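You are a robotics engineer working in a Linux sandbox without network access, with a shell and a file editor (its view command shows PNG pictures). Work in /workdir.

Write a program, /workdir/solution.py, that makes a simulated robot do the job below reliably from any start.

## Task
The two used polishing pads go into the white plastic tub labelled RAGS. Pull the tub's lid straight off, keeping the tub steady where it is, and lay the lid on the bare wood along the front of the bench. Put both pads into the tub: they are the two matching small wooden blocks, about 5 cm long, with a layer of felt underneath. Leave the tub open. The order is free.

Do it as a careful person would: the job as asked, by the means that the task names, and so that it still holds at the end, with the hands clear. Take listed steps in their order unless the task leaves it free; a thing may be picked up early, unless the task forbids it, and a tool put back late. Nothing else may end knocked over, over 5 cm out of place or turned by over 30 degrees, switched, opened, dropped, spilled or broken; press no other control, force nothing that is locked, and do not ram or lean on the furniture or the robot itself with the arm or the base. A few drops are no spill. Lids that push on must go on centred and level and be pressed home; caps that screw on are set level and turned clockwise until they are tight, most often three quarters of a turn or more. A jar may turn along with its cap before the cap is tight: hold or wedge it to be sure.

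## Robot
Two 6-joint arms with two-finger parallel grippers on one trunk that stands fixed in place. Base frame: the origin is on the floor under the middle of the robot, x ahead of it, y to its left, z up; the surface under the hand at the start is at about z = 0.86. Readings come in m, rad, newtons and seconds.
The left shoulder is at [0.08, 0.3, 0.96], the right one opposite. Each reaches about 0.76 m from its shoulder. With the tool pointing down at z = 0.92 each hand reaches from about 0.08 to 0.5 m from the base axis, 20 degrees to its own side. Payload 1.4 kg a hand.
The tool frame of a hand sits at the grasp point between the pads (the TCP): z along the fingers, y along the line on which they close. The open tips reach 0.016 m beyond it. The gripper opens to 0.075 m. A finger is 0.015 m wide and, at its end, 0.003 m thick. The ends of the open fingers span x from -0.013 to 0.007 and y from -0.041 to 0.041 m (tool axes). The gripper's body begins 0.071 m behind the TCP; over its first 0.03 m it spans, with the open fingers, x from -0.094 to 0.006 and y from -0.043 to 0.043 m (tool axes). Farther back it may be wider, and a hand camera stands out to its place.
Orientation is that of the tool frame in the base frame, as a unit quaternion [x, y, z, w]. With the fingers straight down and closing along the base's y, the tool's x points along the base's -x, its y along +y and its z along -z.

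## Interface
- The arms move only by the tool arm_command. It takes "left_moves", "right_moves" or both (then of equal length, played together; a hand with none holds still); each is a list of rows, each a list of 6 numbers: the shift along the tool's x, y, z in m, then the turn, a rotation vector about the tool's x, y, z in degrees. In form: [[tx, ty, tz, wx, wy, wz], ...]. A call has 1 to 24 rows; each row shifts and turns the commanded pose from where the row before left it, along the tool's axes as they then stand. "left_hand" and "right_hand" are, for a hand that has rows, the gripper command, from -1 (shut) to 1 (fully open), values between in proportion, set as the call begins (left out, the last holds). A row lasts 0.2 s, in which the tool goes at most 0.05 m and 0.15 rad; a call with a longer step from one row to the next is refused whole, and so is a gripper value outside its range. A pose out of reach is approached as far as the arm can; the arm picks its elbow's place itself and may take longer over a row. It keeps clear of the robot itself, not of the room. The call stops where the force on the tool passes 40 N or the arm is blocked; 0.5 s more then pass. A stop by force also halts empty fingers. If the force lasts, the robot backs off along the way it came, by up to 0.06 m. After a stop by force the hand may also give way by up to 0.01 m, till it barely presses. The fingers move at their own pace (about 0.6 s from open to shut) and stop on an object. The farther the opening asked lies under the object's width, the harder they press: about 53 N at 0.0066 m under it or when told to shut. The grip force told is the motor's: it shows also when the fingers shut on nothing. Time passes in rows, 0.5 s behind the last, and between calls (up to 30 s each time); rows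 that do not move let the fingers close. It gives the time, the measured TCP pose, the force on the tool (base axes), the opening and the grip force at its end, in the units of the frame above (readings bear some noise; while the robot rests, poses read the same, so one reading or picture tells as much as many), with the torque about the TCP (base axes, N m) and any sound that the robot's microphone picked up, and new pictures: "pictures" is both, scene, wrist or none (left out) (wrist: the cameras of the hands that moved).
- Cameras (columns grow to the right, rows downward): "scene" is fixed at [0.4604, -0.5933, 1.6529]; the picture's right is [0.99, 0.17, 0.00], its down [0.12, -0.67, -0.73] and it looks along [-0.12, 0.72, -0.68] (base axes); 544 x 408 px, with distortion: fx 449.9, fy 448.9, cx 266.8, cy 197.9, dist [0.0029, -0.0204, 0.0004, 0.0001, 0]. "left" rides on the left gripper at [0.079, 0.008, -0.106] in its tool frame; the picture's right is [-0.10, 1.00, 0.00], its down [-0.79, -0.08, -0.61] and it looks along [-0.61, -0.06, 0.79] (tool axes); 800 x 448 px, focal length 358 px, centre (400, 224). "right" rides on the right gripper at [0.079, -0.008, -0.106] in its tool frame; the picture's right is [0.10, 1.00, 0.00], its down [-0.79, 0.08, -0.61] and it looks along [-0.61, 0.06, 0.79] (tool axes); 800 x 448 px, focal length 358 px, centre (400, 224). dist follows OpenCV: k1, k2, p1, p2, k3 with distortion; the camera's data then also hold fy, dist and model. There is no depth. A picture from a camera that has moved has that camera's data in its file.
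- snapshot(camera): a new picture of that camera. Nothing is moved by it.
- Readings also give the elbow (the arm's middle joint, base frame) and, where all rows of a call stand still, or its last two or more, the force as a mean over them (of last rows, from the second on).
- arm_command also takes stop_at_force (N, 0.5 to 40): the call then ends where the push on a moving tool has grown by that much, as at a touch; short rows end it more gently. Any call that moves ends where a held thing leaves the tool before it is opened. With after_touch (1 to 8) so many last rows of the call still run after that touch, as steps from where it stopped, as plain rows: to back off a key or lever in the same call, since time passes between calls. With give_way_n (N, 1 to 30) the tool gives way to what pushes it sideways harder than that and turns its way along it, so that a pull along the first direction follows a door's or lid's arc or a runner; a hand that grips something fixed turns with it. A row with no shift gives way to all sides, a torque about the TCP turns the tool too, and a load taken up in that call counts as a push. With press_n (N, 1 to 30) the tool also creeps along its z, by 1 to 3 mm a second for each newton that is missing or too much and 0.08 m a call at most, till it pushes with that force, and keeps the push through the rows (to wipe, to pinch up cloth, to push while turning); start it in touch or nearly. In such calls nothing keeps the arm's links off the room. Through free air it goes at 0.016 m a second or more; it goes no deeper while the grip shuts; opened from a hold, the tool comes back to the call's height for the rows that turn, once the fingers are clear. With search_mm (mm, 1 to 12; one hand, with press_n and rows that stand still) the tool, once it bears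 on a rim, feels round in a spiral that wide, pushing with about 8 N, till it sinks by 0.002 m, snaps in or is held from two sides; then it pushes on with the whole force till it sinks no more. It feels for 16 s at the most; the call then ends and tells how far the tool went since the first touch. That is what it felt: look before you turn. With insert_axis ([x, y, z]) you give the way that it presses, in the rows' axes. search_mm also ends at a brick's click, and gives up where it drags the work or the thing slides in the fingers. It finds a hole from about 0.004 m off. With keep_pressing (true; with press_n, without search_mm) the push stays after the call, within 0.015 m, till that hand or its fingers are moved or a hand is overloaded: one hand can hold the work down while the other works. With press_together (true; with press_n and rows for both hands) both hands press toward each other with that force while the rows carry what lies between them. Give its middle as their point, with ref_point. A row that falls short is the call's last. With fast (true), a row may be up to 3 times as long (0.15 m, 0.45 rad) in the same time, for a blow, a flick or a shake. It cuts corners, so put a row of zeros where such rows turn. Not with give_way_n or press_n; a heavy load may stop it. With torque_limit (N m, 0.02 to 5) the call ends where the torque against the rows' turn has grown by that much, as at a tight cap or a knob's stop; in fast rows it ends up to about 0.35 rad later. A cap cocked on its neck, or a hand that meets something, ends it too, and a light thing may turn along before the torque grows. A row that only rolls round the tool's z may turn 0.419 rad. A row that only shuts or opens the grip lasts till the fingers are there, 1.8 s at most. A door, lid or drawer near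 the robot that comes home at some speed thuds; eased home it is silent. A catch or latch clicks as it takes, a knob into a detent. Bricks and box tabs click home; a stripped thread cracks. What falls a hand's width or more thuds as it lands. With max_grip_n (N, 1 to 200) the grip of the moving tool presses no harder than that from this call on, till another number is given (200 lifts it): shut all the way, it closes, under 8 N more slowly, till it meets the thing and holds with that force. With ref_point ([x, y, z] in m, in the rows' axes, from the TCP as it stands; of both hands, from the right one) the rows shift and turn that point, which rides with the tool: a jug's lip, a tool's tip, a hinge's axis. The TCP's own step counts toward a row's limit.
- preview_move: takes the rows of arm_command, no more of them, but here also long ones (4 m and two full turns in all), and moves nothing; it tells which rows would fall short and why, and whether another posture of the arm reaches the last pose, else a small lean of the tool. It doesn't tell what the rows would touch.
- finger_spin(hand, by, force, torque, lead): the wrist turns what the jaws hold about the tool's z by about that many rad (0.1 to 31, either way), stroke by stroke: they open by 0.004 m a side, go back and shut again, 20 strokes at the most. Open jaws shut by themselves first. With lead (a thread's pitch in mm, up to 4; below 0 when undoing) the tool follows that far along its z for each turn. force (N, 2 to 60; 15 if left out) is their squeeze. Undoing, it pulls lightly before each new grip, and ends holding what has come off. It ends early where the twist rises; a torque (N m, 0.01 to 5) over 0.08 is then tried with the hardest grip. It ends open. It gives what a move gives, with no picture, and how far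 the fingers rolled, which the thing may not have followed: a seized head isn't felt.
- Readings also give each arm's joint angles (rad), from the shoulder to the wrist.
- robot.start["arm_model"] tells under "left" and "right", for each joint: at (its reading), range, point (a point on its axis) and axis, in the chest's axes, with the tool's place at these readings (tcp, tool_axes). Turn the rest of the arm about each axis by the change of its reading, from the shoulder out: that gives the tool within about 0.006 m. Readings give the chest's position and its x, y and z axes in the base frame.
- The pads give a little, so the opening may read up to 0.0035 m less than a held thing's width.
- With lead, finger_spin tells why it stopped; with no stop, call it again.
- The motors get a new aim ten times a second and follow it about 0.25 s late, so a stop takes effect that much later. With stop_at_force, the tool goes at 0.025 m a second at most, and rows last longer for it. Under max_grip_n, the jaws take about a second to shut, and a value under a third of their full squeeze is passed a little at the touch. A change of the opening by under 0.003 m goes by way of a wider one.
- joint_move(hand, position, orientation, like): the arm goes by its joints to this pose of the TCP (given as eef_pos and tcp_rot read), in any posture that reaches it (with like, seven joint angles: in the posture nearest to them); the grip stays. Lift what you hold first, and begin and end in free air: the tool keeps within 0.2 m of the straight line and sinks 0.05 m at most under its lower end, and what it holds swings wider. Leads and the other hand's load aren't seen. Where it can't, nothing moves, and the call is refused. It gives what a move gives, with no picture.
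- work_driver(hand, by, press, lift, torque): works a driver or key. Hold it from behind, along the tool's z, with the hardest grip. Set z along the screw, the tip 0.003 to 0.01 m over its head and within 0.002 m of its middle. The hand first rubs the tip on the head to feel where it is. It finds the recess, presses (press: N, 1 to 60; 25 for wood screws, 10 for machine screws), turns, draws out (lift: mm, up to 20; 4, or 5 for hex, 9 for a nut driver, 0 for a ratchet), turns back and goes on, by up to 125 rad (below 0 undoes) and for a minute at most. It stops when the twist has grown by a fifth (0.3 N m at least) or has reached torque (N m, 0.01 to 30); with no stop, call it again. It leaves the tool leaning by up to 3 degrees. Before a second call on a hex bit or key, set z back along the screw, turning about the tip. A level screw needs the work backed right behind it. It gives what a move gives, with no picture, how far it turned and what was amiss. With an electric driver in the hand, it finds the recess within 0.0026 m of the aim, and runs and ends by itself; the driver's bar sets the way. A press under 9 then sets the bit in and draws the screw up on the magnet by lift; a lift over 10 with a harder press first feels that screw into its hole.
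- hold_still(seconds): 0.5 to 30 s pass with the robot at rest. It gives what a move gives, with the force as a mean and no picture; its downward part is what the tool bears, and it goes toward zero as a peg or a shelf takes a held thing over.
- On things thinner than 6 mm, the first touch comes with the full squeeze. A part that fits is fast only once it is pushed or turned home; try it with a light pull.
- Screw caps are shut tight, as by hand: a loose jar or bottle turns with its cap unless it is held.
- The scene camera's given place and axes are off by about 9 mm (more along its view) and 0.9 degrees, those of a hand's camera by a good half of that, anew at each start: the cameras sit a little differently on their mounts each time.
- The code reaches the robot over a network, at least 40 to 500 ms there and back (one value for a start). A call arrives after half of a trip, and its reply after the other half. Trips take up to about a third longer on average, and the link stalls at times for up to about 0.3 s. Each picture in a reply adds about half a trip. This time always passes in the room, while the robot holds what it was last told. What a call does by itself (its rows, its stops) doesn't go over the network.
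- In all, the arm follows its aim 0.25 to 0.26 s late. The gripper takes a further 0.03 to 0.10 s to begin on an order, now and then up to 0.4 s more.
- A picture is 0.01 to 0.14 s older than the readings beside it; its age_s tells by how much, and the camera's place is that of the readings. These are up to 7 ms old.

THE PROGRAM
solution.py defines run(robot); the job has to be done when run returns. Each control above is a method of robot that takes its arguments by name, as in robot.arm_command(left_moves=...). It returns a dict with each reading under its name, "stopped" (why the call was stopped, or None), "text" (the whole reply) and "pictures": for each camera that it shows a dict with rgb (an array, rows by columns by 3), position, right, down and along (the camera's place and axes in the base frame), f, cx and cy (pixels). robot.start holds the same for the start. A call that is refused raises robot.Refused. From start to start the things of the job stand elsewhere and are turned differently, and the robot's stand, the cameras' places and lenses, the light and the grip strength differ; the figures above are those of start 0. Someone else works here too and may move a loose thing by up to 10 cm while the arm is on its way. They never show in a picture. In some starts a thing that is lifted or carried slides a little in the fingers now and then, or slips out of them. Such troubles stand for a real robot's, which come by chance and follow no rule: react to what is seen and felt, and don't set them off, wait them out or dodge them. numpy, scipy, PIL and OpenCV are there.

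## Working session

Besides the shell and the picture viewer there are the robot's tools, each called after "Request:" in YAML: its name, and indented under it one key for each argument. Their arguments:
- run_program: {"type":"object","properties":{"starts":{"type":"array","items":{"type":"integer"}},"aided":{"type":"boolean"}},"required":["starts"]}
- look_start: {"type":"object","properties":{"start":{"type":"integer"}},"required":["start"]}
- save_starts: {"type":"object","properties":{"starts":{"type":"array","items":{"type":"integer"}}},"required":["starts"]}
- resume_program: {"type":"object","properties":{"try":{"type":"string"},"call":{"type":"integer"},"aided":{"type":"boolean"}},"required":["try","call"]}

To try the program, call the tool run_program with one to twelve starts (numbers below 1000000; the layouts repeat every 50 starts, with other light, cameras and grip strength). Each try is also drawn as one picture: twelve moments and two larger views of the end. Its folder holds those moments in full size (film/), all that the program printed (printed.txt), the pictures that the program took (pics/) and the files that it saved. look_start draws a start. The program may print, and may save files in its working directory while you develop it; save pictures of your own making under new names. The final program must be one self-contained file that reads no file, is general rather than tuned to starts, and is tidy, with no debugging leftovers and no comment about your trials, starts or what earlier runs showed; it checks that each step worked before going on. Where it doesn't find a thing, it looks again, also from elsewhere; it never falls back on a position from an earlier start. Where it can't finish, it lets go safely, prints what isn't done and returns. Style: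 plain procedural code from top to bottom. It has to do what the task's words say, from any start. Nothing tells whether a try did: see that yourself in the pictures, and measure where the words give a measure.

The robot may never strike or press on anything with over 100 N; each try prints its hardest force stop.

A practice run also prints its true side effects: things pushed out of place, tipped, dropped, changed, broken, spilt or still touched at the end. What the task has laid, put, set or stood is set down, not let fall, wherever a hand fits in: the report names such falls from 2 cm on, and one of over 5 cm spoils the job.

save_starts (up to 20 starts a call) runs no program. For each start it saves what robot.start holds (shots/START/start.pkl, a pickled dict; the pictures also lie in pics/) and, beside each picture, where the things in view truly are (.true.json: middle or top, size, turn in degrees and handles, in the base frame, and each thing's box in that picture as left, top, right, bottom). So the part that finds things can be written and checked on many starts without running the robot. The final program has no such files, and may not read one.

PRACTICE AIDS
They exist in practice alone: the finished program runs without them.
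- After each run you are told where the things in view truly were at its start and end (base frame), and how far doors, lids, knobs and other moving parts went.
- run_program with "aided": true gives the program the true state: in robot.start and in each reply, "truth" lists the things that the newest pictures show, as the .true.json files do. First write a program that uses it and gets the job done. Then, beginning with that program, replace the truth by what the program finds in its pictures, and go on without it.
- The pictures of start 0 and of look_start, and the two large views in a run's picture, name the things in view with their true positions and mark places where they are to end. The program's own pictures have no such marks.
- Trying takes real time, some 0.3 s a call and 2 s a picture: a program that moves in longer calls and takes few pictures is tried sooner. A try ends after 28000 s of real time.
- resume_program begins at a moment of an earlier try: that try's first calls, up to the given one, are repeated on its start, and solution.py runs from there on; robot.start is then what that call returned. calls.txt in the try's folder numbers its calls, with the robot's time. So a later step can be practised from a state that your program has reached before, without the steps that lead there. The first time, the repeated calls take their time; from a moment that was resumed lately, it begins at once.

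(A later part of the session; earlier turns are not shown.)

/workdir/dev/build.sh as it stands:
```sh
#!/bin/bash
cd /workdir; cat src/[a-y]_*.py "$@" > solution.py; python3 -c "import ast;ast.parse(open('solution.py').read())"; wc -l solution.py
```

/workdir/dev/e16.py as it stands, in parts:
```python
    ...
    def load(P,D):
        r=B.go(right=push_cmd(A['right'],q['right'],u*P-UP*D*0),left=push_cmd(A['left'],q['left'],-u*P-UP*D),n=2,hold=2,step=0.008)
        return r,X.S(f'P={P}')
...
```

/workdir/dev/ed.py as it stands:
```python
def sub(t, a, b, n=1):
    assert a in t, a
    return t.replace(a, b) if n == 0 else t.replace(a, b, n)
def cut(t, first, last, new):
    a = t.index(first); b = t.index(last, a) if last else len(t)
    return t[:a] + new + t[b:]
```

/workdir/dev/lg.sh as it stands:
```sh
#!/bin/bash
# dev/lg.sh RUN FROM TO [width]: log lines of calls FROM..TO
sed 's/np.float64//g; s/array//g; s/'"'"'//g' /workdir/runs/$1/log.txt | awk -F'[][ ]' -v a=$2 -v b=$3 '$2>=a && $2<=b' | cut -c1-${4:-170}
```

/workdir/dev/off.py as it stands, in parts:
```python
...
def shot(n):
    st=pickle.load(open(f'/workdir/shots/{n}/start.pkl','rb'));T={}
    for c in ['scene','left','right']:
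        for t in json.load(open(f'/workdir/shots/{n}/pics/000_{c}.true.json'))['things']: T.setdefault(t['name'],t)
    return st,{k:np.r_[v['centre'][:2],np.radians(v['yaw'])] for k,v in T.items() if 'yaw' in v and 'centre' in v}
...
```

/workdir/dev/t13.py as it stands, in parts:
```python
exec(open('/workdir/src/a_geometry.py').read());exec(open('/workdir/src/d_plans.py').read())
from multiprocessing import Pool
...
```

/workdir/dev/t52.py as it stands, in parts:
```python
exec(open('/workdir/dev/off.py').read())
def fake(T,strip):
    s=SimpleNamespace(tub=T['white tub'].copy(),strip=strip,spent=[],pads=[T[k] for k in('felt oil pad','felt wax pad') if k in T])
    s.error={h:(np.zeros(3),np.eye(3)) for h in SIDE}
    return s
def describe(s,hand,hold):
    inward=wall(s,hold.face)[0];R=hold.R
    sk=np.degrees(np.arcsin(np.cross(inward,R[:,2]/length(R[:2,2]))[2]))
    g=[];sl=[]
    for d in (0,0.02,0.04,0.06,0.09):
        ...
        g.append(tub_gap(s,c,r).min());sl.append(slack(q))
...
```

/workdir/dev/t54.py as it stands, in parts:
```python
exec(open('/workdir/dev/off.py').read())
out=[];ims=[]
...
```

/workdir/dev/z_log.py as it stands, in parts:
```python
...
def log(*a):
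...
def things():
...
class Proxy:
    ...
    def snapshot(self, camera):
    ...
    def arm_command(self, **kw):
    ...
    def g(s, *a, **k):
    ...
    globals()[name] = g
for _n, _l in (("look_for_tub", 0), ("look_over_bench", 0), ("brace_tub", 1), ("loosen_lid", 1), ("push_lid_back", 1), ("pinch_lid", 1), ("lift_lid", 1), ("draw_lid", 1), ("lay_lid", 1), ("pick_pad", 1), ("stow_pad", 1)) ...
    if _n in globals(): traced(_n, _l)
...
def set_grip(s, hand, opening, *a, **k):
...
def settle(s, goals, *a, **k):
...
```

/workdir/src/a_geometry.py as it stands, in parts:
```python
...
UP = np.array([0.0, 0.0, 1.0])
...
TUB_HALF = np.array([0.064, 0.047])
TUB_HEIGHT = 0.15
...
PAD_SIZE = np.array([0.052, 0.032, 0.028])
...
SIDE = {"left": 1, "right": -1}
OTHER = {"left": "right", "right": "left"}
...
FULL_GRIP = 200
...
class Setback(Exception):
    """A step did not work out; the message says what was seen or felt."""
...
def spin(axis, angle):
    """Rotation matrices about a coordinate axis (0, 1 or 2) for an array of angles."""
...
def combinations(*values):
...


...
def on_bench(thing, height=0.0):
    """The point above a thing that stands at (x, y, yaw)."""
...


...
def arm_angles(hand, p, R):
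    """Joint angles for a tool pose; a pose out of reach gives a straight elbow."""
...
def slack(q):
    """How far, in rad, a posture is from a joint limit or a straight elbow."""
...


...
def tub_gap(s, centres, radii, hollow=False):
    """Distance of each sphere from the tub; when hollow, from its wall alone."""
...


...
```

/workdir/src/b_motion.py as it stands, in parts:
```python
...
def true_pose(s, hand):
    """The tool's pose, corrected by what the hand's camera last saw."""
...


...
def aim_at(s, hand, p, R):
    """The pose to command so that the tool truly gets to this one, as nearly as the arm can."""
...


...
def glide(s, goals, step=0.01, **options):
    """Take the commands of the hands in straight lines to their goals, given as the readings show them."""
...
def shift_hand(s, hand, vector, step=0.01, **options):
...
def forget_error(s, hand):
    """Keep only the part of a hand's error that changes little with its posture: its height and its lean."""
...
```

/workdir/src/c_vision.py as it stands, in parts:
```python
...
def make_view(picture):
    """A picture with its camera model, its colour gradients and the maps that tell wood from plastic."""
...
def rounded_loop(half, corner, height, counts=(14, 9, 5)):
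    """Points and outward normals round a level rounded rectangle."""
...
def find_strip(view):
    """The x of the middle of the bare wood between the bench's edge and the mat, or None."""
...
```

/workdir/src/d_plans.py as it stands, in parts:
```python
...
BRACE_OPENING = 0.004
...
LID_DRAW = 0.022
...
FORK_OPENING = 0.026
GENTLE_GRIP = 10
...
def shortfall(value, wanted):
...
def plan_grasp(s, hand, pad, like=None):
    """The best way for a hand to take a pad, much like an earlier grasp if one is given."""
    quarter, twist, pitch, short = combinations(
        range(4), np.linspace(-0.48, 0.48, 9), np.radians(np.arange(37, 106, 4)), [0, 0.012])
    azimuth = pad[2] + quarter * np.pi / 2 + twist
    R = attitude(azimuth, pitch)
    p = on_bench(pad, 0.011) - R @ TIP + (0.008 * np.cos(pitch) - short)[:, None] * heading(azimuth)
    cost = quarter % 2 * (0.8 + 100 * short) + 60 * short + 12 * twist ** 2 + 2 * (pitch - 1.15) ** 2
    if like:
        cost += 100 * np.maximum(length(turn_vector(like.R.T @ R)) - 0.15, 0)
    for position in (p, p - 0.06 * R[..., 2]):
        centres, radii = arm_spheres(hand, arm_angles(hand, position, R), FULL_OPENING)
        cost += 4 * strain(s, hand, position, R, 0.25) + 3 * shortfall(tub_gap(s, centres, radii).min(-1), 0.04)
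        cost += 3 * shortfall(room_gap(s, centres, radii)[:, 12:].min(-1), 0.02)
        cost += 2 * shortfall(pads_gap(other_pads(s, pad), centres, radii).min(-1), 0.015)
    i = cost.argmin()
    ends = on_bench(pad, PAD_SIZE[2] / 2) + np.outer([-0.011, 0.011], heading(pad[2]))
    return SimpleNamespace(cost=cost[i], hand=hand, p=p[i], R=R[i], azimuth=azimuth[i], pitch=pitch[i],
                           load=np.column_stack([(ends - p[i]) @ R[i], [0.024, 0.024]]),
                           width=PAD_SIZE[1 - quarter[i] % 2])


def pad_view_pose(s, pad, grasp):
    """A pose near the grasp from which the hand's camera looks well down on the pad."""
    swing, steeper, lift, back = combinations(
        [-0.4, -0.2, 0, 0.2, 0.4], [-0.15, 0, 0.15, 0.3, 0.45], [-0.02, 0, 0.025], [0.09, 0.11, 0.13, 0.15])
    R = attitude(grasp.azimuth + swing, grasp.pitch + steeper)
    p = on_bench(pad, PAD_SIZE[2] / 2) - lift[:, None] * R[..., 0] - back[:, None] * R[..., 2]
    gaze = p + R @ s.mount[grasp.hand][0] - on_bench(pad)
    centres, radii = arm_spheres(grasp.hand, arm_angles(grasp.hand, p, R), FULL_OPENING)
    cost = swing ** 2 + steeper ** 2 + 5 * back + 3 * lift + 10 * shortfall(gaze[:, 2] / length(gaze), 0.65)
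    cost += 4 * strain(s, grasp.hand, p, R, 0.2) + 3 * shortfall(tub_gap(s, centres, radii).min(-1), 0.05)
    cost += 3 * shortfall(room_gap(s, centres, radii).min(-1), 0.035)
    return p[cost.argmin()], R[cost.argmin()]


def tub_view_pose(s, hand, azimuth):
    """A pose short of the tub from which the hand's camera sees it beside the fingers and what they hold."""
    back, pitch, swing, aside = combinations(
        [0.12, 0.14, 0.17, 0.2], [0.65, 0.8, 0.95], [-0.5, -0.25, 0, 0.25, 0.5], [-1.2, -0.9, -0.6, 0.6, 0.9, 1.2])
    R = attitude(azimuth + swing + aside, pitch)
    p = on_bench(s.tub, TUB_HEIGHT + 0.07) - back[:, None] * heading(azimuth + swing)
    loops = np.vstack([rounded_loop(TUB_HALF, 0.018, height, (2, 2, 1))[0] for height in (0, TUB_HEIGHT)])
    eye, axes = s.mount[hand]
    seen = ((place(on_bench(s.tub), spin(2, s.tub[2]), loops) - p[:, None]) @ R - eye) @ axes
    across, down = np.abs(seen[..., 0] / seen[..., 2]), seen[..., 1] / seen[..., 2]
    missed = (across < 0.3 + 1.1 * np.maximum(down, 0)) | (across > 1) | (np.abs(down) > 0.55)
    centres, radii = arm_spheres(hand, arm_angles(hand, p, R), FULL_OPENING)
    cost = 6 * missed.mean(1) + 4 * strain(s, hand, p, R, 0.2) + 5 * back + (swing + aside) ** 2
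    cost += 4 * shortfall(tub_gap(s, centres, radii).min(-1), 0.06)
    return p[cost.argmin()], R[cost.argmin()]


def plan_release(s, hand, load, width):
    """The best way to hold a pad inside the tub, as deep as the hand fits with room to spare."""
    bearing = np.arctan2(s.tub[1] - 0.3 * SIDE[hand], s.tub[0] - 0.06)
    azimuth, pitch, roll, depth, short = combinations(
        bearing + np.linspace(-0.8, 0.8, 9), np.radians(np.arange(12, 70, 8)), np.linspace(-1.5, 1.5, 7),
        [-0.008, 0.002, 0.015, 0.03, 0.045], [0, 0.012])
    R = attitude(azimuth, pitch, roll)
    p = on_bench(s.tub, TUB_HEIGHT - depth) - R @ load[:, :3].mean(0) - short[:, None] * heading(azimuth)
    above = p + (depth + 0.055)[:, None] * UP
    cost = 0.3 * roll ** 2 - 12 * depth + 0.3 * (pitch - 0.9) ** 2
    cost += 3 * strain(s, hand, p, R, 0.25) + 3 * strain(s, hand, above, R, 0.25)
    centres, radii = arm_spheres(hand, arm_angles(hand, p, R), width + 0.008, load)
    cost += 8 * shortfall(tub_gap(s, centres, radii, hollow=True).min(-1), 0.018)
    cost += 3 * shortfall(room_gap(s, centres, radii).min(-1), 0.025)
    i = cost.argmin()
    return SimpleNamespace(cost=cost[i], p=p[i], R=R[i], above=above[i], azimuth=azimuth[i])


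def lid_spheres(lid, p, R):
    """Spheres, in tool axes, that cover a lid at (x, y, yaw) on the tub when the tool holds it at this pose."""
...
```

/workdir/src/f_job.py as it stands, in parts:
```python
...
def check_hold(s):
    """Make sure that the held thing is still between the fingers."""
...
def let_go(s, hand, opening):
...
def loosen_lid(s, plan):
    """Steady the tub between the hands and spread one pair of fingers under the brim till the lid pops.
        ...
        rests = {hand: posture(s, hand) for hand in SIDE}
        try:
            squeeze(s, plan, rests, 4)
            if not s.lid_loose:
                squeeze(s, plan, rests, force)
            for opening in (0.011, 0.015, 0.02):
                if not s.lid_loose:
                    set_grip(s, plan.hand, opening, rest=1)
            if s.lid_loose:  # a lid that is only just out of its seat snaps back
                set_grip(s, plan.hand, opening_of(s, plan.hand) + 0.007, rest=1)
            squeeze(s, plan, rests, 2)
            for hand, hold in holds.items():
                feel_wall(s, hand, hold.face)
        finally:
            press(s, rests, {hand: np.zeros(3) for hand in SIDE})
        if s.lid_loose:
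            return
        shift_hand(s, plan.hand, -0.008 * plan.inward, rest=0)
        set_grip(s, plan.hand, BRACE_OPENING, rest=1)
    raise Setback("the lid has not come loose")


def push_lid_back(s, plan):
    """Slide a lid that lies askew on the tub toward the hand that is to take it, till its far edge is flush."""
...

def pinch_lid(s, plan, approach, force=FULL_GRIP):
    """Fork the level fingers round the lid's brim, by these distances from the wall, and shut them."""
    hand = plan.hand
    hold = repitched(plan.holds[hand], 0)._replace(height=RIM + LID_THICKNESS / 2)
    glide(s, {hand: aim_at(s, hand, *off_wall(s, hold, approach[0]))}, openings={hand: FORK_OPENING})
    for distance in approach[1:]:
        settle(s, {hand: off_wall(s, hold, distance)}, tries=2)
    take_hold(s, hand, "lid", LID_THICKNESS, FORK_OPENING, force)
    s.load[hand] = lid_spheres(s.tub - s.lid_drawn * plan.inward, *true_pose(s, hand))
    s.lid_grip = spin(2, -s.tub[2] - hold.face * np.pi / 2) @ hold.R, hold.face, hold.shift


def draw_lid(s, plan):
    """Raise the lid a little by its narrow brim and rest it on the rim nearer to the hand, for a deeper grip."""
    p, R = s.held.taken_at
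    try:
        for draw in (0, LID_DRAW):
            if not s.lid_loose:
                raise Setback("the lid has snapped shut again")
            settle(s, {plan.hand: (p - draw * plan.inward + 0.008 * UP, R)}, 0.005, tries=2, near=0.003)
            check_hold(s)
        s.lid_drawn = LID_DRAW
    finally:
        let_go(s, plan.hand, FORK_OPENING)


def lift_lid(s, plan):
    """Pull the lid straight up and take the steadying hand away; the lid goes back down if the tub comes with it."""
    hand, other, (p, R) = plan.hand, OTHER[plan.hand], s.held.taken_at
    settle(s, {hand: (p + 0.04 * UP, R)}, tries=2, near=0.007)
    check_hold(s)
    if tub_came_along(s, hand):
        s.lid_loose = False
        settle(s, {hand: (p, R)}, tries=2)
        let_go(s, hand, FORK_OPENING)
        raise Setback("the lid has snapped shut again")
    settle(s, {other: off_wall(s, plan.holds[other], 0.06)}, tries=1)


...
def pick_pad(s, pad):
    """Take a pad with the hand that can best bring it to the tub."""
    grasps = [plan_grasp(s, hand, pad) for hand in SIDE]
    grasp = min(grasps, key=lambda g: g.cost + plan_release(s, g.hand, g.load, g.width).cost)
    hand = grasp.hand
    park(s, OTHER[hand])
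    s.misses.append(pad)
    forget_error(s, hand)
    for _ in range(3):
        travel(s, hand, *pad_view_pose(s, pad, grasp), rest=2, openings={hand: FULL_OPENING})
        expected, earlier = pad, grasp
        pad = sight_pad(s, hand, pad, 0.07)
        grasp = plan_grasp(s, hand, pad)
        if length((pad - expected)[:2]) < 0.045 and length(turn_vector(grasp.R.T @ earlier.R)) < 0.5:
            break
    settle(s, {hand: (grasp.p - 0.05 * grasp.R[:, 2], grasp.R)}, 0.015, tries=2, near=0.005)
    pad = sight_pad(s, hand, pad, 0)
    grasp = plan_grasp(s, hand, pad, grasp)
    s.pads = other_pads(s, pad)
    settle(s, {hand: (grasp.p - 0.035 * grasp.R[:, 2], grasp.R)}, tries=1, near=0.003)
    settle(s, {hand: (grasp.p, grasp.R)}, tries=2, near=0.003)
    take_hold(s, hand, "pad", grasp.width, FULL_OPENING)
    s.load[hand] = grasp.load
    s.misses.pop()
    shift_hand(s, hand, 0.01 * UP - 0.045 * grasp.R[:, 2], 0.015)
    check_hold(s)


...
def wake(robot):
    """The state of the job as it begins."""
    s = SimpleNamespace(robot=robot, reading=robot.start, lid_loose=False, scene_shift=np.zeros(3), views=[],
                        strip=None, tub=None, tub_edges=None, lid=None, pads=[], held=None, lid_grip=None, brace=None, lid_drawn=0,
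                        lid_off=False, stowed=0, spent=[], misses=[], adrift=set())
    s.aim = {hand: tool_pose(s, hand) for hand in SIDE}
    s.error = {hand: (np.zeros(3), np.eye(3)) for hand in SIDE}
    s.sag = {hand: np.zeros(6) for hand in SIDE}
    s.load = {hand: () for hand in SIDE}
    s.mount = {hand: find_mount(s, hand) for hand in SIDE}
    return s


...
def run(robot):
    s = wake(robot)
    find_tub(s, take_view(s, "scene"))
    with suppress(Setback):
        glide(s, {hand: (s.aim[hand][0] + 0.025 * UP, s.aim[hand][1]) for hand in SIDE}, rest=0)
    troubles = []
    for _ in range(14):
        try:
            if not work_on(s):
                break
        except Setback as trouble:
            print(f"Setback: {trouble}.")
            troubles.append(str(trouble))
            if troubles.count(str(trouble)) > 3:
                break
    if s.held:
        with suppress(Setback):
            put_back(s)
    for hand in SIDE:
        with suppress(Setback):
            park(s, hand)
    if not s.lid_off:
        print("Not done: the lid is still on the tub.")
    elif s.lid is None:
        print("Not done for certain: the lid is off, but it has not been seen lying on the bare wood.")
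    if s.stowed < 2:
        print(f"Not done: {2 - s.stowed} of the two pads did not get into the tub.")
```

```bash
cd /workdir && python3 - <<'E'
exec(open('dev/ed.py').read())
f='src/f_job.py';t=open(f).read()
t=sub(t,'''def pinch_lid(s, plan, approach, force=FULL_GRIP):
    """Fork the level fingers round the lid's brim, by these distances from the wall, and shut them."""''',
'''def pinch_lid(s, plan, approach, force=FULL_GRIP):
    """Fork the level fingers round the lid's edge, by these distances from the wall, and shut them."""''')
t=sub(t,"    s.load[hand] = lid_spheres(s.tub - s.lid_drawn * plan.inward, *true_pose(s, hand))\n    s.lid_grip = spin(2, -s.tub[2] - hold.face * np.pi / 2) @ hold.R, hold.face, hold.shift\n",
'''    s.load[hand] = lid_spheres(s.tub - LID_DRAW * plan.inward, *true_pose(s, hand))
    s.lid_grip = spin(2, -s.tub[2] - hold.face * np.pi / 2) @ hold.R, hold.face, hold.shift


def lid_sticks_out(s, plan):
    """Feel whether a lid that has fallen back onto the tub juts out far enough for a deep grip."""
    with suppress(Setback):
        pinch_lid(s, plan, (0.055, 0.04, 0.015), GENTLE_GRIP)
        let_go(s, plan.hand, FORK_OPENING)
        return True
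    return False
''')
t=cut(t,'def draw_lid','def lift_lid','''def draw_lid(s, plan):
    """Raise the lid a little by its narrow brim and rest it on the rim nearer to the hand, for a deeper grip."""
    pinch_lid(s, plan, (0.02, 0.01, -0.0015), GENTLE_GRIP)
    p, R = s.held.taken_at
    try:
        for draw in (0, LID_DRAW):
            if not s.lid_loose:
                raise Setback("the lid has snapped shut again")
            settle(s, {plan.hand: (p - draw * plan.inward + 0.008 * UP, R)}, 0.005, tries=2, near=0.003)
            check_hold(s)
    finally:
        let_go(s, plan.hand, FORK_OPENING)


''')
t=sub(t,'''    hand, other, (p, R) = plan.hand, OTHER[plan.hand], s.held.taken_at
''','''    pinch_lid(s, plan, (0.02, 0.014, 0.0045))
    hand, other, (p, R) = plan.hand, OTHER[plan.hand], s.held.taken_at
''')
t=cut(t,'''    if s.lid_loose:
        push_lid_back(s, plan)''','''    lift_lid(s, plan)''','''    if s.lid_loose:
        push_lid_back(s, plan)
        if not lid_sticks_out(s, plan):
            draw_lid(s, plan)
    else:
        loosen_lid(s, plan)
        set_grip(s, plan.hand, BRACE_OPENING, rest=1)
        shift_hand(s, plan.hand, -0.02 * plan.inward, 0.007, rest=0)
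        draw_lid(s, plan)
''')
t=sub(t,'''    shift_hand(s, hand, 0.01 * UP - 0.045 * grasp.R[:, 2], 0.015)
''','''    from_edge = min(s.strip - 0.05 - pad[0], tub_gap(s, on_bench(pad), 0.07))
    shift_hand(s, hand, [np.clip(from_edge, 0, 0.04), 0, 0.05], 0.015)
''')
t=cut(t,'    s = SimpleNamespace(robot=robot','    s.aim = ','''    s = SimpleNamespace(robot=robot, reading=robot.start, adrift=set(), held=None,
                        views=[], scene_shift=np.zeros(3), strip=None, tub=None, tub_edges=None,
                        brace=None, spent=[], lid=None, lid_grip=None, lid_loose=False, lid_off=False,
                        pads=[], misses=[], stowed=0)
''')
t=sub(t,'range(14)','range(20)')
open(f,'w').write(t)
f='src/d_plans.py';t=open(f).read()
t=sub(t,'''    cost += 4 * shortfall(tub_gap(s, centres, radii).min(-1), 0.06)
    return p[cost.argmin()]''','''    cost += 4 * shortfall(tub_gap(s, centres, radii).min(-1), 0.06)
    cost += 15 * np.maximum(s.strip - 0.07 - p[:, 0], 0)
    return p[cost.argmin()]''')
t=sub(t,'''"""A pose short of the tub from which the hand's camera sees it beside the fingers and what they hold."""''','''"""A pose over the bench from which the hand's camera sees the tub beside the fingers and what they hold."""''')
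open(f,'w').write(t)
E
cat > dev/t55.py <<'E'
exec(open('/workdir/dev/off.py').read())
import inspect
src=open('/workdir/src/d_plans.py').read()
a=src.index('def tub_view_pose');b=src.index('def plan_release')
code=src[a:b].replace("return p[cost.argmin()], R[cost.argmin()]","i=cost.argmin();return p[i],missed[i].mean(),slack(arm_angles(hand,p[i],R[i]))")
G={};exec(code,globals(),G);new=G['tub_view_pose']
exec(code.replace("cost += 15 *","cost += 0 *"),globals(),G);old=G['tub_view_pose']
for f in sorted(glob.glob('runs/05[0-9]_*/s*_stow_pad.pkl'))[::2]:
    s=SimpleNamespace(**pickle.load(open(f,'rb'))[0]);hand=s.held.hand;forget_error(s,hand)
    r=plan_release(s,hand,s.load[hand],s.held.width);o=old(s,hand,r.azimuth);n=new(s,hand,r.azimuth);e=s.strip-0.12
    print(f[5:17],hand[0],f"old over {o[0][0]-e:.3f} miss {o[1]:.2f} sl {o[2]:.2f} | new {n[0][0]-e:.3f} miss {n[1]:.2f} sl {n[2]:.2f}")
E
python3 dev/t55.py
```

```text
050_start20/ l old over 0.149 miss 0.29 sl 0.21 | new 0.149 miss 0.29 sl 0.21
050_start21/ r old over 0.052 miss 0.21 sl 0.51 | new 0.052 miss 0.21 sl 0.51
050_start22/ l old over 0.084 miss 0.38 sl 0.03 | new 0.084 miss 0.38 sl 0.03
050_start23/ r old over -0.042 miss 0.33 sl 0.39 | new -0.042 miss 0.33 sl 0.39
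050_start24/ r old over 0.090 miss 0.21 sl 0.32 | new 0.090 miss 0.21 sl 0.32
051_start19/ r old over 0.017 miss 0.21 sl 0.44 | new 0.017 miss 0.21 sl 0.44
052_start25/ r old over -0.031 miss 0.29 sl 0.07 | new -0.031 miss 0.29 sl 0.07
052_start26/ r old over 0.107 miss 0.29 sl 0.28 | new 0.107 miss 0.29 sl 0.28
052_start27/ r old over 0.129 miss 0.21 sl 0.36 | new 0.129 miss 0.21 sl 0.36
052_start28/ l old over -0.012 miss 0.33 sl 0.24 | new 0.011 miss 0.38 sl 0.27
052_start29/ l old over 0.152 miss 0.21 sl 0.34 | new 0.152 miss 0.21 sl 0.34
054_start29/ l old over 0.136 miss 0.21 sl 0.33 | new 0.136 miss 0.21 sl 0.33
055_start26/ r old over 0.108 miss 0.33 sl 0.32 | new 0.108 miss 0.33 sl 0.32
056_start24/ l old over 0.015 miss 0.33 sl 0.29 | new 0.015 miss 0.33 sl 0.29
056_start8/s r old over 0.090 miss 0.21 sl 0.27 | new 0.090 miss 0.21 sl 0.27
057_start50/ l old over 0.093 miss 0.29 sl 0.28 | new 0.093 miss 0.29 sl 0.28
057_start51/ r old over 0.010 miss 0.17 sl 0.43 | new 0.010 miss 0.17 sl 0.43
057_start54/ r old over -0.026 miss 0.33 sl 0.15 | new 0.086 miss 0.29 sl 0.05
057_start63/ r old over 0.008 miss 0.21 sl 0.25 | new 0.008 miss 0.21 sl 0.25
057_start64/ r old over 0.000 miss 0.25 sl 0.27 | new 0.000 miss 0.25 sl 0.27
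057_start65/ r old over -0.078 miss 0.33 sl 0.46 | new -0.049 miss 0.42 sl 0.47
058_start57/ r old over 0.124 miss 0.29 sl -0.20 | new 0.124 miss 0.29 sl -0.20
059_start57/ r old over 0.126 miss 0.29 sl -0.20 | new 0.126 miss 0.29 sl -0.20
```

```bash
cd /workdir && cat > dev/t56.py <<'E'
exec(open('/workdir/dev/off.py').read())
for f in sorted(glob.glob('runs/059_*/s*_stow_pad.pkl')):
    s=SimpleNamespace(**pickle.load(open(f,'rb'))[0]);hand=s.held.hand;forget_error(s,hand)
    r=plan_release(s,hand,s.load[hand],s.held.width);p,R=tub_view_pose(s,hand,r.azimuth)
    print(f,hand,s.tub,r.cost,r.azimuth,p,arm_angles(hand,p,R),arm_angles(hand,r.p,r.R),arm_angles(hand,r.above,r.R))
E
python3 dev/t56.py; dev/lg.sh 059_start57 102 112 200
```

```text
runs/059_start57/s102_stow_pad.pkl right [0.554 0.119 1.641] 0.16587920481357868 0.9036382018915085 [ 0.521 -0.078  1.08 ] [ 0.442  0.849  0.24   1.432 -0.036 -0.05 ] [ 0.652  0.757  0.946  0.37  -0.222 -0.12 ] [ 0.652  0.838  0.609  0.625 -0.222 -0.12 ]
runs/059_start57/s77_stow_pad.pkl left [0.554 0.121 1.643] -0.015343944265126587 -0.9479134736873696 [0.53  0.319 1.08 ] [0.122 0.583 0.71  1.338 0.369 0.572] [-0.229  0.54   1.121  0.819  0.493  0.546] [-0.229  0.642  0.72   1.118  0.493  0.546]
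[102 t=211]   after pick_pad ite tub:[0.547, 0.117, 0.935]y-88t0 tub lid:[0.52, -0.354, 0.863]y-178t0 oil pad:[0.541, -0.224, 0.919]y-128t1 wax pad:[0.569, 0.129, 0.88]y-92t90 w [0.0442, 0.0312]
[102 t=211] stow_pad
[102 t=211]   release right cost 0.17 depth -0.008 pitch 0.49
[104 t=214]   v20 sight right open_tub_edges score 0.52 h 0.202 at [0.546 0.12  1.616] vs truth [-1.  3.] 1deg dz -2.4 tilt 1.9 (1.8s)
[104 t=214]   release right cost 0.16 depth -0.008 pitch 0.49
[107 t=223]   settle 2 {right: ([-1.,  1., -2.])}
[108 t=225]   settle 1 {right: ([-0., -0.,  3.])}
[109 t=227]   grip right 0.044 -> 0.0442 0.1 true tcp [0.54  0.113 1.03 ]
[111 t=229]   after stow_pad ite tub:[0.547, 0.117, 0.935]y-88t0 tub lid:[0.52, -0.354, 0.863]y-178t0 oil pad:[0.528, 0.127, 0.88]y-100t90 wax pad:[0.574, 0.13, 0.88]y-83t90 w [0.0442, 0.0442]
[111 t=229] look_for_tub
```

```bash
cd /workdir && python3 - <<'E'
exec(open('dev/ed.py').read())
f='src/d_plans.py';t=open(f).read()
t=sub(t,'''    back, pitch, swing, aside = combinations(
        [0.12, 0.14, 0.17, 0.2], [0.65, 0.8, 0.95], [-0.5, -0.25, 0, 0.25, 0.5], [-1.2, -0.9, -0.6, 0.6, 0.9, 1.2])
''','''    back, height, pitch, swing, aside = combinations(
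        [0.12, 0.14, 0.17, 0.2], [0.03, 0.07], [0.5, 0.65, 0.8, 0.95], np.linspace(-1, 1, 9),
        [-1.2, -0.9, -0.6, 0.6, 0.9, 1.2])
''')
t=sub(t,"p = on_bench(s.tub, TUB_HEIGHT + 0.07) - back","p = on_bench(s.tub, TUB_HEIGHT + height) - back")
t=sub(t,"loops = np.vstack([rounded_loop(TUB_HALF, 0.018, height, (2, 2, 1))[0] for height in (0, TUB_HEIGHT)])","loops = np.vstack([rounded_loop(TUB_HALF, 0.018, level, (2, 2, 1))[0] for level in (0, TUB_HEIGHT)])")
open(f,'w').write(t)
f='dev/t55.py';t=open(f).read()
t=sub(t,'''new {n[0][0]-e:.3f} miss {n[1]:.2f} sl {n[2]:.2f}")''','''new {n[0][0]-e:.3f} miss {n[1]:.2f} sl {n[2]:.2f}",n[3])''')
t=sub(t,"slack(arm_angles(hand,p[i],R[i]))","slack(arm_angles(hand,p[i],R[i])),np.array([back[i],height[i],pitch[i],swing[i],aside[i]])")
open(f,'w').write(t)
E
python3 dev/t55.py
```

```text
050_start20/ l old over 0.199 miss 0.25 sl 0.23 | new 0.199 miss 0.25 sl 0.23 [ 0.2   0.03  0.8  -0.75  0.9 ]
050_start21/ r old over 0.106 miss 0.25 sl 0.89 | new 0.106 miss 0.25 sl 0.89 [ 0.17  0.03  0.8   0.75 -0.9 ]
050_start22/ l old over -0.048 miss 0.17 sl 0.49 | new 0.084 miss 0.29 sl 0.28 [ 0.2   0.03  0.95  0.5  -0.9 ]
050_start23/ r old over 0.060 miss 0.17 sl 0.86 | new 0.060 miss 0.17 sl 0.86 [ 0.2   0.03  0.8   1.   -0.9 ]
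050_start24/ r old over 0.139 miss 0.12 sl 0.29 | new 0.139 miss 0.12 sl 0.29 [ 0.2   0.03  0.95  0.75 -0.9 ]
051_start19/ r old over 0.072 miss 0.25 sl 0.89 | new 0.072 miss 0.25 sl 0.89 [ 0.17  0.03  0.8   0.75 -0.9 ]
052_start25/ r old over -0.001 miss 0.17 sl 0.50 | new 0.038 miss 0.21 sl 0.64 [ 0.2   0.03  0.95  1.   -0.9 ]
052_start26/ r old over 0.156 miss 0.25 sl 0.41 | new 0.156 miss 0.25 sl 0.41 [ 0.2   0.03  0.8   0.5  -0.9 ]
052_start27/ r old over 0.129 miss 0.17 sl 0.57 | new 0.129 miss 0.17 sl 0.57 [ 0.2   0.03  0.95  0.5  -0.9 ]
052_start28/ l old over -0.052 miss 0.21 sl 0.23 | new 0.043 miss 0.38 sl 0.43 [ 0.17  0.03  0.8   0.75 -0.9 ]
052_start29/ l old over 0.202 miss 0.17 sl 0.48 | new 0.202 miss 0.17 sl 0.48 [ 0.2   0.03  0.8  -0.5   0.9 ]
054_start29/ l old over 0.186 miss 0.17 sl 0.47 | new 0.186 miss 0.17 sl 0.47 [ 0.2   0.03  0.8  -0.5   0.9 ]
055_start26/ r old over 0.108 miss 0.25 sl 0.85 | new 0.108 miss 0.25 sl 0.85 [ 0.2   0.03  0.8   0.5  -0.9 ]
056_start24/ l old over 0.056 miss 0.21 sl 0.16 | new 0.056 miss 0.21 sl 0.16 [ 0.2   0.03  0.95  0.75 -0.9 ]
056_start8/s r old over 0.138 miss 0.12 sl 0.24 | new 0.138 miss 0.12 sl 0.24 [ 0.2   0.03  0.95  0.75 -0.9 ]
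057_start50/ l old over 0.093 miss 0.17 sl 0.47 | new 0.093 miss 0.17 sl 0.47 [ 0.2   0.03  0.95 -0.5   0.9 ]
057_start51/ r old over 0.055 miss 0.12 sl 0.66 | new 0.055 miss 0.12 sl 0.66 [ 0.2   0.03  0.95  0.75 -0.9 ]
057_start54/ r old over 0.135 miss 0.21 sl 0.09 | new 0.135 miss 0.21 sl 0.09 [ 0.2   0.03  0.95  0.5  -0.9 ]
057_start63/ r old over 0.008 miss 0.21 sl 0.61 | new 0.047 miss 0.25 sl 0.59 [ 0.2   0.03  0.95  0.75 -0.9 ]
057_start64/ r old over 0.000 miss 0.21 sl 0.75 | new 0.091 miss 0.25 sl 0.59 [ 0.2   0.03  0.8   1.   -0.9 ]
057_start65/ r old over -0.061 miss 0.21 sl 0.46 | new 0.016 miss 0.29 sl 0.64 [ 0.2   0.03  0.95  1.   -0.9 ]
058_start57/ r old over 0.124 miss 0.21 sl 0.43 | new 0.124 miss 0.21 sl 0.43 [ 0.2   0.03  0.95  0.5  -0.9 ]
059_start57/ r old over 0.126 miss 0.21 sl 0.43 | new 0.126 miss 0.21 sl 0.43 [ 0.2   0.03  0.95  0.5  -0.9 ]
```

```bash
cd /workdir && python3 - <<'E'
exec(open('dev/ed.py').read())
f='src/d_plans.py';t=open(f).read()
t=sub(t,'''    back, height, pitch, swing, aside = combinations(
        [0.12, 0.14, 0.17, 0.2], [0.03, 0.07], [0.5, 0.65, 0.8, 0.95], np.linspace(-1, 1, 9),
        [-1.2, -0.9, -0.6, 0.6, 0.9, 1.2])
''','''    back, pitch, swing, aside = combinations(
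        [0.12, 0.14, 0.17, 0.2], [0.5, 0.65, 0.8, 0.95], np.linspace(-1, 1, 9), [-1.2, -0.9, -0.6, 0.6, 0.9, 1.2])
''')
t=sub(t,"TUB_HEIGHT + height) - back","TUB_HEIGHT + 0.04) - back")
t=sub(t,"0.018, level, (2, 2, 1))[0] for level in","0.018, height, (2, 2, 1))[0] for height in")
open(f,'w').write(t)
E
cat > dev/z_drop.py <<'E'

DROPS = {"lid": 1, "pad": 2}
_check_hold = check_hold
import inspect
def check_hold(s):
    caller = inspect.stack()[1].function
    if caller in ("lift_lid", "pick_pad") and DROPS[s.held.name]:
        DROPS[s.held.name] -= 1
        h = s.held.hand
        s.robot.arm_command(**{h + "_moves": [[0.0] * 6] * 2, h + "_hand": 0.6})
        if s.held.name == "lid":
            shift_hand(s, h, -0.03 * s.brace.inward)
        set_grip(s, h, 0)
        s.robot.snapshot(camera="scene"); log("  ! dropped", things())
    _check_hold(s)
E
sed -i 's/("push_lid_back", 1), /("push_lid_back", 1), ("lid_sticks_out", 0), /; s/("pinch_lid", 1)/("pinch_lid", 0)/' dev/z_log.py
dev/build.sh dev/z_log.py dev/z_drop.py
```

```text
1658 solution.py
```

Request:
run_program:
  starts: [107]
  aided: true

```text
start 107: the program ran to its end; ended at 288 s after 140 calls; force stops 0; side effects: none; picture: runs/060_start107/film.png
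truly, at the start (base frame, m): white tub middle [0.546, 0.117, 0.935], turned -87.0 degrees; bench front strip top [0.505, -0.65, 0.86], turned -90.0 degrees; felt oil pad middle [0.556, -0.212, 0.874], turned -128.0 degrees; felt wax pad middle [0.402, -0.102, 0.874], turned -49.0 degrees; white tub lid middle [0.546, 0.117, 1.014], turned -87.0 degrees; guitar bridge middle [0.695, -0.215, 0.869], turned -10.0 degrees; sanding block middle [0.715, 0.27, 0.878], turned -2.0 degrees; oil dish middle [0.695, 0.18, 0.874], turned -90.0 degrees; steel screw dish middle [0.695, -0.115, 0.872], turned -90.0 degrees; green buffing compound bar middle [0.753, -0.268, 0.871], turned -84.0 degrees; practice fingerboard middle [0.745, 0.465, 0.875], turned -90.0 degrees; bone nut blank middle [0.735, 0.095, 0.866], turned -82.0 degrees; fret hammer middle [0.775, 0.375, 0.87], turned 0.0 degrees; old toothbrush middle [0.765, -0.12, 0.871], turned -88.0 degrees; D tuning key middle [0.799, 0.165, 0.905], turned to -0.0 degrees (shut 0.0, open 360.0); A tuning key middle [0.799, 0.13, 0.914], turned to -0.0 degrees (shut 0.0, open 360.0)
truly, at the end (base frame, m): white tub middle [0.548, 0.118, 0.935], turned -89.0 degrees; bench front strip top [0.505, -0.65, 0.86], turned -90.0 degrees; felt oil pad middle [0.547, 0.116, 0.878], turned -179.0 degrees; felt wax pad middle [0.545, 0.074, 0.89], turned 104.0 degrees; white tub lid middle [0.545, -0.358, 0.863], turned 175.0 degrees
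truly, parts that move: D tuning key turns from 0 (shut) to 360 (open) degrees: -0 at the start, -0 to -0 on the way, -0 at the end; A tuning key turns from 0 (shut) to 360 (open) degrees: -0 at the start, -0 to -0 on the way, -0 at the end; low E tuning key turns from 0 (shut) to 360 (open) degrees: -0 at the start, -0 to -0 on the way, -0 at the end; pickup selector switch turns from -22 (shut) to 22 (open) degrees: -0 at the start, -0 to -0 on the way, -0 at the end; first new fret slides from 0 (shut) to 2 (open) mm: 0 at the start, 0 to 0 on the way, 0 at the end; second new fret slides from 0 (shut) to 2 (open) mm: 0 at the start, 0 to 0 on the way, 0 at the end; third new fret slides from 0 (shut) to 2 (open) mm: 0 at the start, 0 to 0 on the way, 0 at the end; bass thumbwheel turns from 0 (shut) to 360 (open) degrees: 0 at the start, 0 to 0 on the way, 0 at the end
Setback: the pad has slipped out of the right hand.
```

```bash
cd /workdir && dev/lg.sh 060_start107 38 140 215 | grep "dropped\|SETB\|after\|grip\|lay at\|stow_pad$\|open_tub_edges score\| ! " | sed 's/ite tub/tub/; s/oil pad/o/; s/wax pad/w/'
```

```text
[41 t=82]   grip right 0.026 -> 0.0263 0.2 true tcp [0.565 0.018 1.027]
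[42 t=82]   after draw_lid tub:[0.548, 0.119, 0.935]y-89t0 tub lid:[0.547, 0.101, 1.015]y-88t2 o:[0.556, -0.212, 0.874]y-128t0 w:[0.402, -0.102, 0.874]y-49t0 w [0.0048, 0.0263]
[48 t=92]   grip right 0 -> 0.0062 51.2 true tcp [0.563 0.035 1.014]
[52 t=99]   grip right 0 -> 0.0059 50.7 true tcp [0.566 0.008 1.056]
[53 t=99]   ! dropped tub:[0.548, 0.119, 0.935]y-89t0 tub lid:[0.548, 0.087, 1.053]y-84t3 o:[0.556, -0.212, 0.874]y-128t0 w:[0.402, -0.102, 0.874]y-49t0
[54 t=99]   v08 sight right open_tub_edges score 0.49 h 0.196 at [0.549 0.121 1.558] vs truth [1. 2.] -2deg dz -7.7 tilt 2.5 (0.8s)
[56 t=104]   after lift_lid tub:[0.547, 0.118, 0.935]y-89t0 tub lid:[0.548, 0.087, 1.053]y-84t2 o:[0.556, -0.212, 0.874]y-128t0 w:[0.402, -0.102, 0.874]y-49t0 w [0.005, 0.0059]
[57 t=110]   lay at [ 0.526 -0.36  -0.2  ] strip 0.526
[60 t=119]   grip right 0.026 -> 0.026 0.0 true tcp [ 0.481 -0.347  0.926]
[64 t=125]   after lay_lid tub:[0.547, 0.118, 0.935]y-89t0 tub lid:[0.545, -0.358, 0.863]y175t0 o:[0.556, -0.212, 0.874]y-128t0 w:[0.402, -0.102, 0.874]y-49t0 w [0.005, 0.026]
[68 t=135]   v10 sight right open_tub_edges score 0.59 h 0.222 at [0.546 0.125 1.614] vs truth [-1.  7.] 1deg dz -2.7 tilt 1.5 (2.1s)
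[77 t=157]   grip left 0 -> 0.0314 50.6 true tcp [ 0.405 -0.093  0.884]
[81 t=163]   grip left 0 -> 0.0314 51.1 true tcp [ 0.417 -0.061  0.884]
[82 t=163]   ! dropped tub:[0.547, 0.118, 0.935]y-89t0 tub lid:[0.545, -0.358, 0.863]y175t0 o:[0.556, -0.212, 0.874]y-128t0 w:[0.417, -0.07, 0.874]y-49t1
[83 t=163]   after pick_pad tub:[0.547, 0.118, 0.935]y-89t0 tub lid:[0.545, -0.358, 0.863]y175t0 o:[0.556, -0.212, 0.874]y-128t0 w:[0.417, -0.07, 0.874]y-49t1 w [0.0314, 0.0039]
[83 t=163] stow_pad
[86 t=171]   v13 sight left open_tub_edges score 0.50 h 0.199 at [0.553 0.12  1.595] vs truth [6. 2.] 0deg dz 9.5 tilt 3.7 (1.8s)
[91 t=184]    ! None thud
[91 t=184]   grip left 0.044 -> 0.0442 0.2 true tcp [0.547 0.123 1.017]
[93 t=186]   after stow_pad tub:[0.548, 0.118, 0.935]y-89t0 tub lid:[0.545, -0.358, 0.863]y175t0 o:[0.556, -0.212, 0.874]y-128t0 w:[0.547, 0.077, 0.89]y101t90 w [0.0442, 0.0039]
[97 t=195]   v15 sight right open_tub_edges score 0.59 h 0.219 at [0.548 0.123 1.609] vs truth [-0.  5.] 1deg dz -2.0 tilt 1.4 (1.8s)
[99 t=201]   v16 sight right open_tub_edges score 0.58 h 0.221 at [0.547 0.121 1.582] vs truth [-1.  3.] -0deg dz -0.7 tilt 1.8 (1.9s)
[106 t=217]   grip right 0 -> 0.0311 51.3 true tcp [ 0.56  -0.208  0.884]
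[110 t=224]   grip right 0 -> 0.0 39.1 true tcp [ 0.558 -0.209  0.932]
[111 t=224]   ! dropped tub:[0.548, 0.118, 0.935]y-89t0 tub lid:[0.545, -0.358, 0.863]y175t0 o:[0.556, -0.212, 0.874]y-129t0 w:[0.547, 0.077, 0.89]y101t90
[111 t=224]   SETBACK in pick_pad the pad has slipped out of the right hand
[112 t=224]   after pick_pad tub:[0.548, 0.118, 0.935]y-89t0 tub lid:[0.545, -0.358, 0.863]y175t0 o:[0.556, -0.212, 0.874]y-129t0 w:[0.547, 0.077, 0.89]y101t90 w [0.0442, 0.0]
[116 t=233]   v20 sight right open_tub_edges score 0.58 h 0.218 at [0.548 0.125 1.618] vs truth [-0.  7.] 2deg dz -2.9 tilt 1.2 (2.2s)
[123 t=249]   grip right 0 -> 0.0311 50.7 true tcp [ 0.557 -0.206  0.885]
[126 t=252]   after pick_pad tub:[0.548, 0.118, 0.935]y-89t0 tub lid:[0.545, -0.358, 0.863]y175t0 o:[0.553, -0.21, 0.906]y-128t10 w:[0.547, 0.077, 0.89]y101t90 w [0.0442, 0.0311]
[126 t=252] stow_pad
[128 t=255]   v23 sight right open_tub_edges score 0.56 h 0.173 at [0.549 0.126 1.611] vs truth [1. 8.] 1deg dz -2.5 tilt 1.5 (2.0s)
[133 t=269]   grip right 0.044 -> 0.044 0.1 true tcp [0.542 0.12  1.026]
[135 t=271]   after stow_pad tub:[0.548, 0.118, 0.935]y-89t0 tub lid:[0.545, -0.358, 0.863]y175t0 o:[0.547, 0.116, 0.878]y-179t0 w:[0.545, 0.074, 0.89]y104t90 w [0.0442, 0.044]
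[139 t=281]   v25 sight right open_tub_edges score 0.58 h 0.218 at [0.547 0.124 1.617] vs truth [-1.  6.] 2deg dz -1.9 tilt 1.4 (2.2s)
```

```bash
cd /workdir && python3 - <<'E'
exec(open('dev/ed.py').read())
f='src/d_plans.py';t=open(f).read()
t=sub(t,'''    for position in (p, p - 0.06 * R[..., 2]):
''','''    from_edge = min(s.strip - 0.05 - pad[0], tub_gap(s, on_bench(pad), 0.07))
    lifted = p + [np.clip(from_edge, 0, 0.03), 0, 0.055]
    for position in (p, p - 0.06 * R[..., 2], lifted):
''')
t=sub(t,'''p=p[i], R=R[i], azimuth=azimuth[i], pitch=pitch[i],
''','''p=p[i], R=R[i], lifted=lifted[i],
                           azimuth=azimuth[i], pitch=pitch[i], width=PAD_SIZE[1 - quarter[i] % 2],
''')
t=sub(t,'''[0.024, 0.024]]),
                           width=PAD_SIZE[1 - quarter[i] % 2])''','''[0.024, 0.024]]))''')
open(f,'w').write(t)
f='src/f_job.py';t=open(f).read()
t=sub(t,'''    from_edge = min(s.strip - 0.05 - pad[0], tub_gap(s, on_bench(pad), 0.07))
    shift_hand(s, hand, [np.clip(from_edge, 0, 0.04), 0, 0.05], 0.015)
''','''    glide(s, {hand: aim_at(s, hand, grasp.lifted, grasp.R)}, 0.015)
''')
open(f,'w').write(t)
E
cat > dev/t57.py <<'E'
exec(open('/workdir/dev/t52.py').read().split("if __name__")[0])
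for n in range(30):
    st,T=shot(n);v=make_view(st['pictures']['scene']);strip=find_strip(v)
    strip=min((0.455,0.505,0.605),key=lambda x:abs(x-strip))
    s=fake(T,strip);o=[]
    for pad in s.pads:
        gs=[plan_grasp(s,h,pad) for h in SIDE];cs=[g.cost+plan_release(s,g.hand,g.load,g.width).cost for g in gs];g=gs[int(np.argmin(cs))]
        o.append(f"{g.hand[0]} c {g.cost:.2f}/{min(cs):.2f} pitch {g.pitch:.2f} w {g.width} sl {slack(arm_angles(g.hand,g.p,g.R)):.2f} {slack(arm_angles(g.hand,g.lifted,g.R)):.2f} dx {g.lifted[0]-g.p[0]:.3f}")
    print(n,' | '.join(o))
E
python3 dev/t57.py
```

```text
0 r c 0.00/0.25 pitch 1.13 w 0.032 sl 0.48 0.26 dx 0.000 | l c 0.01/-0.00 pitch 1.06 w 0.032 sl 0.82 0.40 dx 0.029
1 r c 0.00/-0.00 pitch 1.13 w 0.032 sl 0.51 0.27 dx 0.000 | r c 0.71/0.71 pitch 1.06 w 0.032 sl 0.47 0.26 dx 0.000
2 r c 0.01/0.16 pitch 1.06 w 0.032 sl 0.68 0.46 dx 0.000 | r c 0.00/0.15 pitch 1.13 w 0.032 sl 0.99 0.76 dx 0.030
3 r c 0.81/0.81 pitch 1.06 w 0.052 sl 0.62 0.38 dx 0.000 | r c 0.00/0.15 pitch 1.13 w 0.032 sl 0.84 0.64 dx 0.000
4 r c 0.00/0.31 pitch 1.13 w 0.032 sl 0.73 0.51 dx 0.000 | l c 0.10/-0.03 pitch 0.93 w 0.032 sl 0.75 0.43 dx 0.021
5 r c 0.00/0.12 pitch 1.13 w 0.032 sl 0.96 0.75 dx 0.000 | r c 0.10/0.22 pitch 0.93 w 0.032 sl 0.84 0.57 dx 0.023
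6 r c 1.87/1.85 pitch 0.72 w 0.032 sl 0.96 1.08 dx 0.000 | r c 0.18/0.16 pitch 0.86 w 0.032 sl 0.96 0.90 dx 0.012
7 r c 0.00/0.16 pitch 1.13 w 0.032 sl 0.61 0.39 dx 0.000 | l c 0.01/0.00 pitch 1.06 w 0.032 sl 0.78 0.37 dx 0.030
8 r c 0.43/0.47 pitch 1.20 w 0.032 sl 0.60 0.34 dx 0.000 | r c 0.00/0.05 pitch 1.13 w 0.032 sl 0.80 0.59 dx 0.000
9 r c 0.01/0.05 pitch 1.06 w 0.032 sl 0.58 0.32 dx 0.000 | l c 0.02/0.15 pitch 1.13 w 0.032 sl 0.74 0.26 dx 0.030
10 r c 0.97/2.00 pitch 0.86 w 0.052 sl 0.55 0.32 dx 0.000 | r c 0.00/0.77 pitch 1.13 w 0.032 sl 0.70 0.49 dx 0.000
11 l c 0.23/0.06 pitch 0.86 w 0.032 sl 0.49 0.23 dx 0.000 | r c 0.00/0.15 pitch 1.13 w 0.032 sl 0.54 0.33 dx 0.000
12 r c 0.64/1.11 pitch 0.72 w 0.032 sl 0.53 0.30 dx 0.000 | l c 0.37/0.20 pitch 0.86 w 0.032 sl 0.58 0.35 dx 0.000
13 r c 0.24/0.27 pitch 0.86 w 0.032 sl 0.50 0.24 dx 0.000 | l c 0.18/0.16 pitch 0.86 w 0.032 sl 0.54 0.31 dx 0.000
14 r c 5.26/5.54 pitch 0.65 w 0.032 sl 0.38 0.13 dx 0.000 | r c 0.01/0.24 pitch 1.06 w 0.032 sl 0.70 0.41 dx 0.006
15 r c 0.00/-0.02 pitch 1.13 w 0.032 sl 0.51 0.31 dx 0.000 | r c 0.84/0.66 pitch 1.06 w 0.052 sl 1.03 0.81 dx 0.000
16 r c 0.80/0.78 pitch 1.13 w 0.052 sl 0.73 0.52 dx 0.000 | l c 0.01/-0.17 pitch 1.06 w 0.032 sl 0.63 0.40 dx 0.000
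17 l c 0.27/0.09 pitch 0.79 w 0.032 sl 0.63 0.44 dx 0.000 | r c 0.57/0.88 pitch 0.86 w 0.032 sl 0.48 0.20 dx 0.000
18 r c 0.08/0.08 pitch 0.99 w 0.032 sl 1.09 0.89 dx 0.000 | r c 0.00/-0.00 pitch 1.13 w 0.032 sl 0.59 0.37 dx 0.026
19 r c 0.48/0.41 pitch 0.79 w 0.032 sl 0.54 0.30 dx 0.000 | r c 0.10/0.02 pitch 0.93 w 0.032 sl 0.96 0.73 dx 0.010
20 r c 1.24/1.44 pitch 0.79 w 0.052 sl 0.60 0.39 dx 0.000 | r c 0.00/0.11 pitch 1.13 w 0.032 sl 0.52 0.31 dx 0.000
21 r c 0.00/-0.17 pitch 1.13 w 0.032 sl 0.96 0.76 dx 0.000 | r c 1.63/1.48 pitch 0.86 w 0.032 sl 0.66 0.46 dx 0.000
22 l c 0.17/0.01 pitch 0.86 w 0.032 sl 0.60 0.38 dx 0.000 | l c 1.07/1.08 pitch 0.79 w 0.052 sl 0.49 0.26 dx 0.000
23 r c 0.93/1.05 pitch 0.99 w 0.052 sl 1.06 0.86 dx 0.000 | r c 0.03/0.01 pitch 1.06 w 0.032 sl 1.09 0.88 dx 0.000
24 r c 0.73/0.92 pitch 0.72 w 0.032 sl 0.48 0.24 dx 0.000 | l c 0.17/0.15 pitch 0.86 w 0.032 sl 0.51 0.26 dx 0.000
25 r c 1.16/1.06 pitch 0.79 w 0.052 sl 0.90 1.03 dx 0.000 | r c 0.00/-0.02 pitch 1.13 w 0.032 sl 0.65 0.44 dx 0.000
26 r c 0.01/0.28 pitch 1.06 w 0.032 sl 0.65 0.42 dx 0.000 | r c 0.00/0.23 pitch 1.13 w 0.032 sl 0.76 0.51 dx 0.022
27 r c 0.23/0.38 pitch 0.99 w 0.032 sl 0.91 0.71 dx 0.000 | r c 0.85/0.99 pitch 0.99 w 0.052 sl 0.58 0.33 dx 0.000
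28 r c 0.80/0.99 pitch 1.13 w 0.052 sl 0.75 0.54 dx 0.000 | r c 0.00/0.05 pitch 1.13 w 0.032 sl 0.98 0.74 dx 0.030
29 r c 0.00/0.15 pitch 1.13 w 0.032 sl 0.96 0.74 dx 0.000 | l c 0.05/0.03 pitch 0.99 w 0.032 sl 0.53 0.26 dx 0.000
```

```bash
cd /workdir && cat > dev/z_drop.py <<'E'

DROPS = {"lid": 1, "pad": 1}
_check_hold = check_hold
import inspect
def check_hold(s):
    caller = inspect.stack()[1].function
    if caller in ("lift_lid", "pick_pad") and DROPS[s.held.name]:
        DROPS[s.held.name] -= 1
        h = s.held.hand
        if s.held.name == "lid":
            shift_hand(s, h, -0.05 * s.brace.inward, 0.045, openings={h: 0.05})
        else:
            s.robot.arm_command(**{h + "_moves": [[0.0] * 6] * 2, h + "_hand": 0.8})
        set_grip(s, h, 0)
        s.robot.snapshot(camera="scene"); log("  ! dropped", things())
    _check_hold(s)
E
dev/build.sh dev/z_log.py dev/z_drop.py
```

```text
1660 solution.py
```

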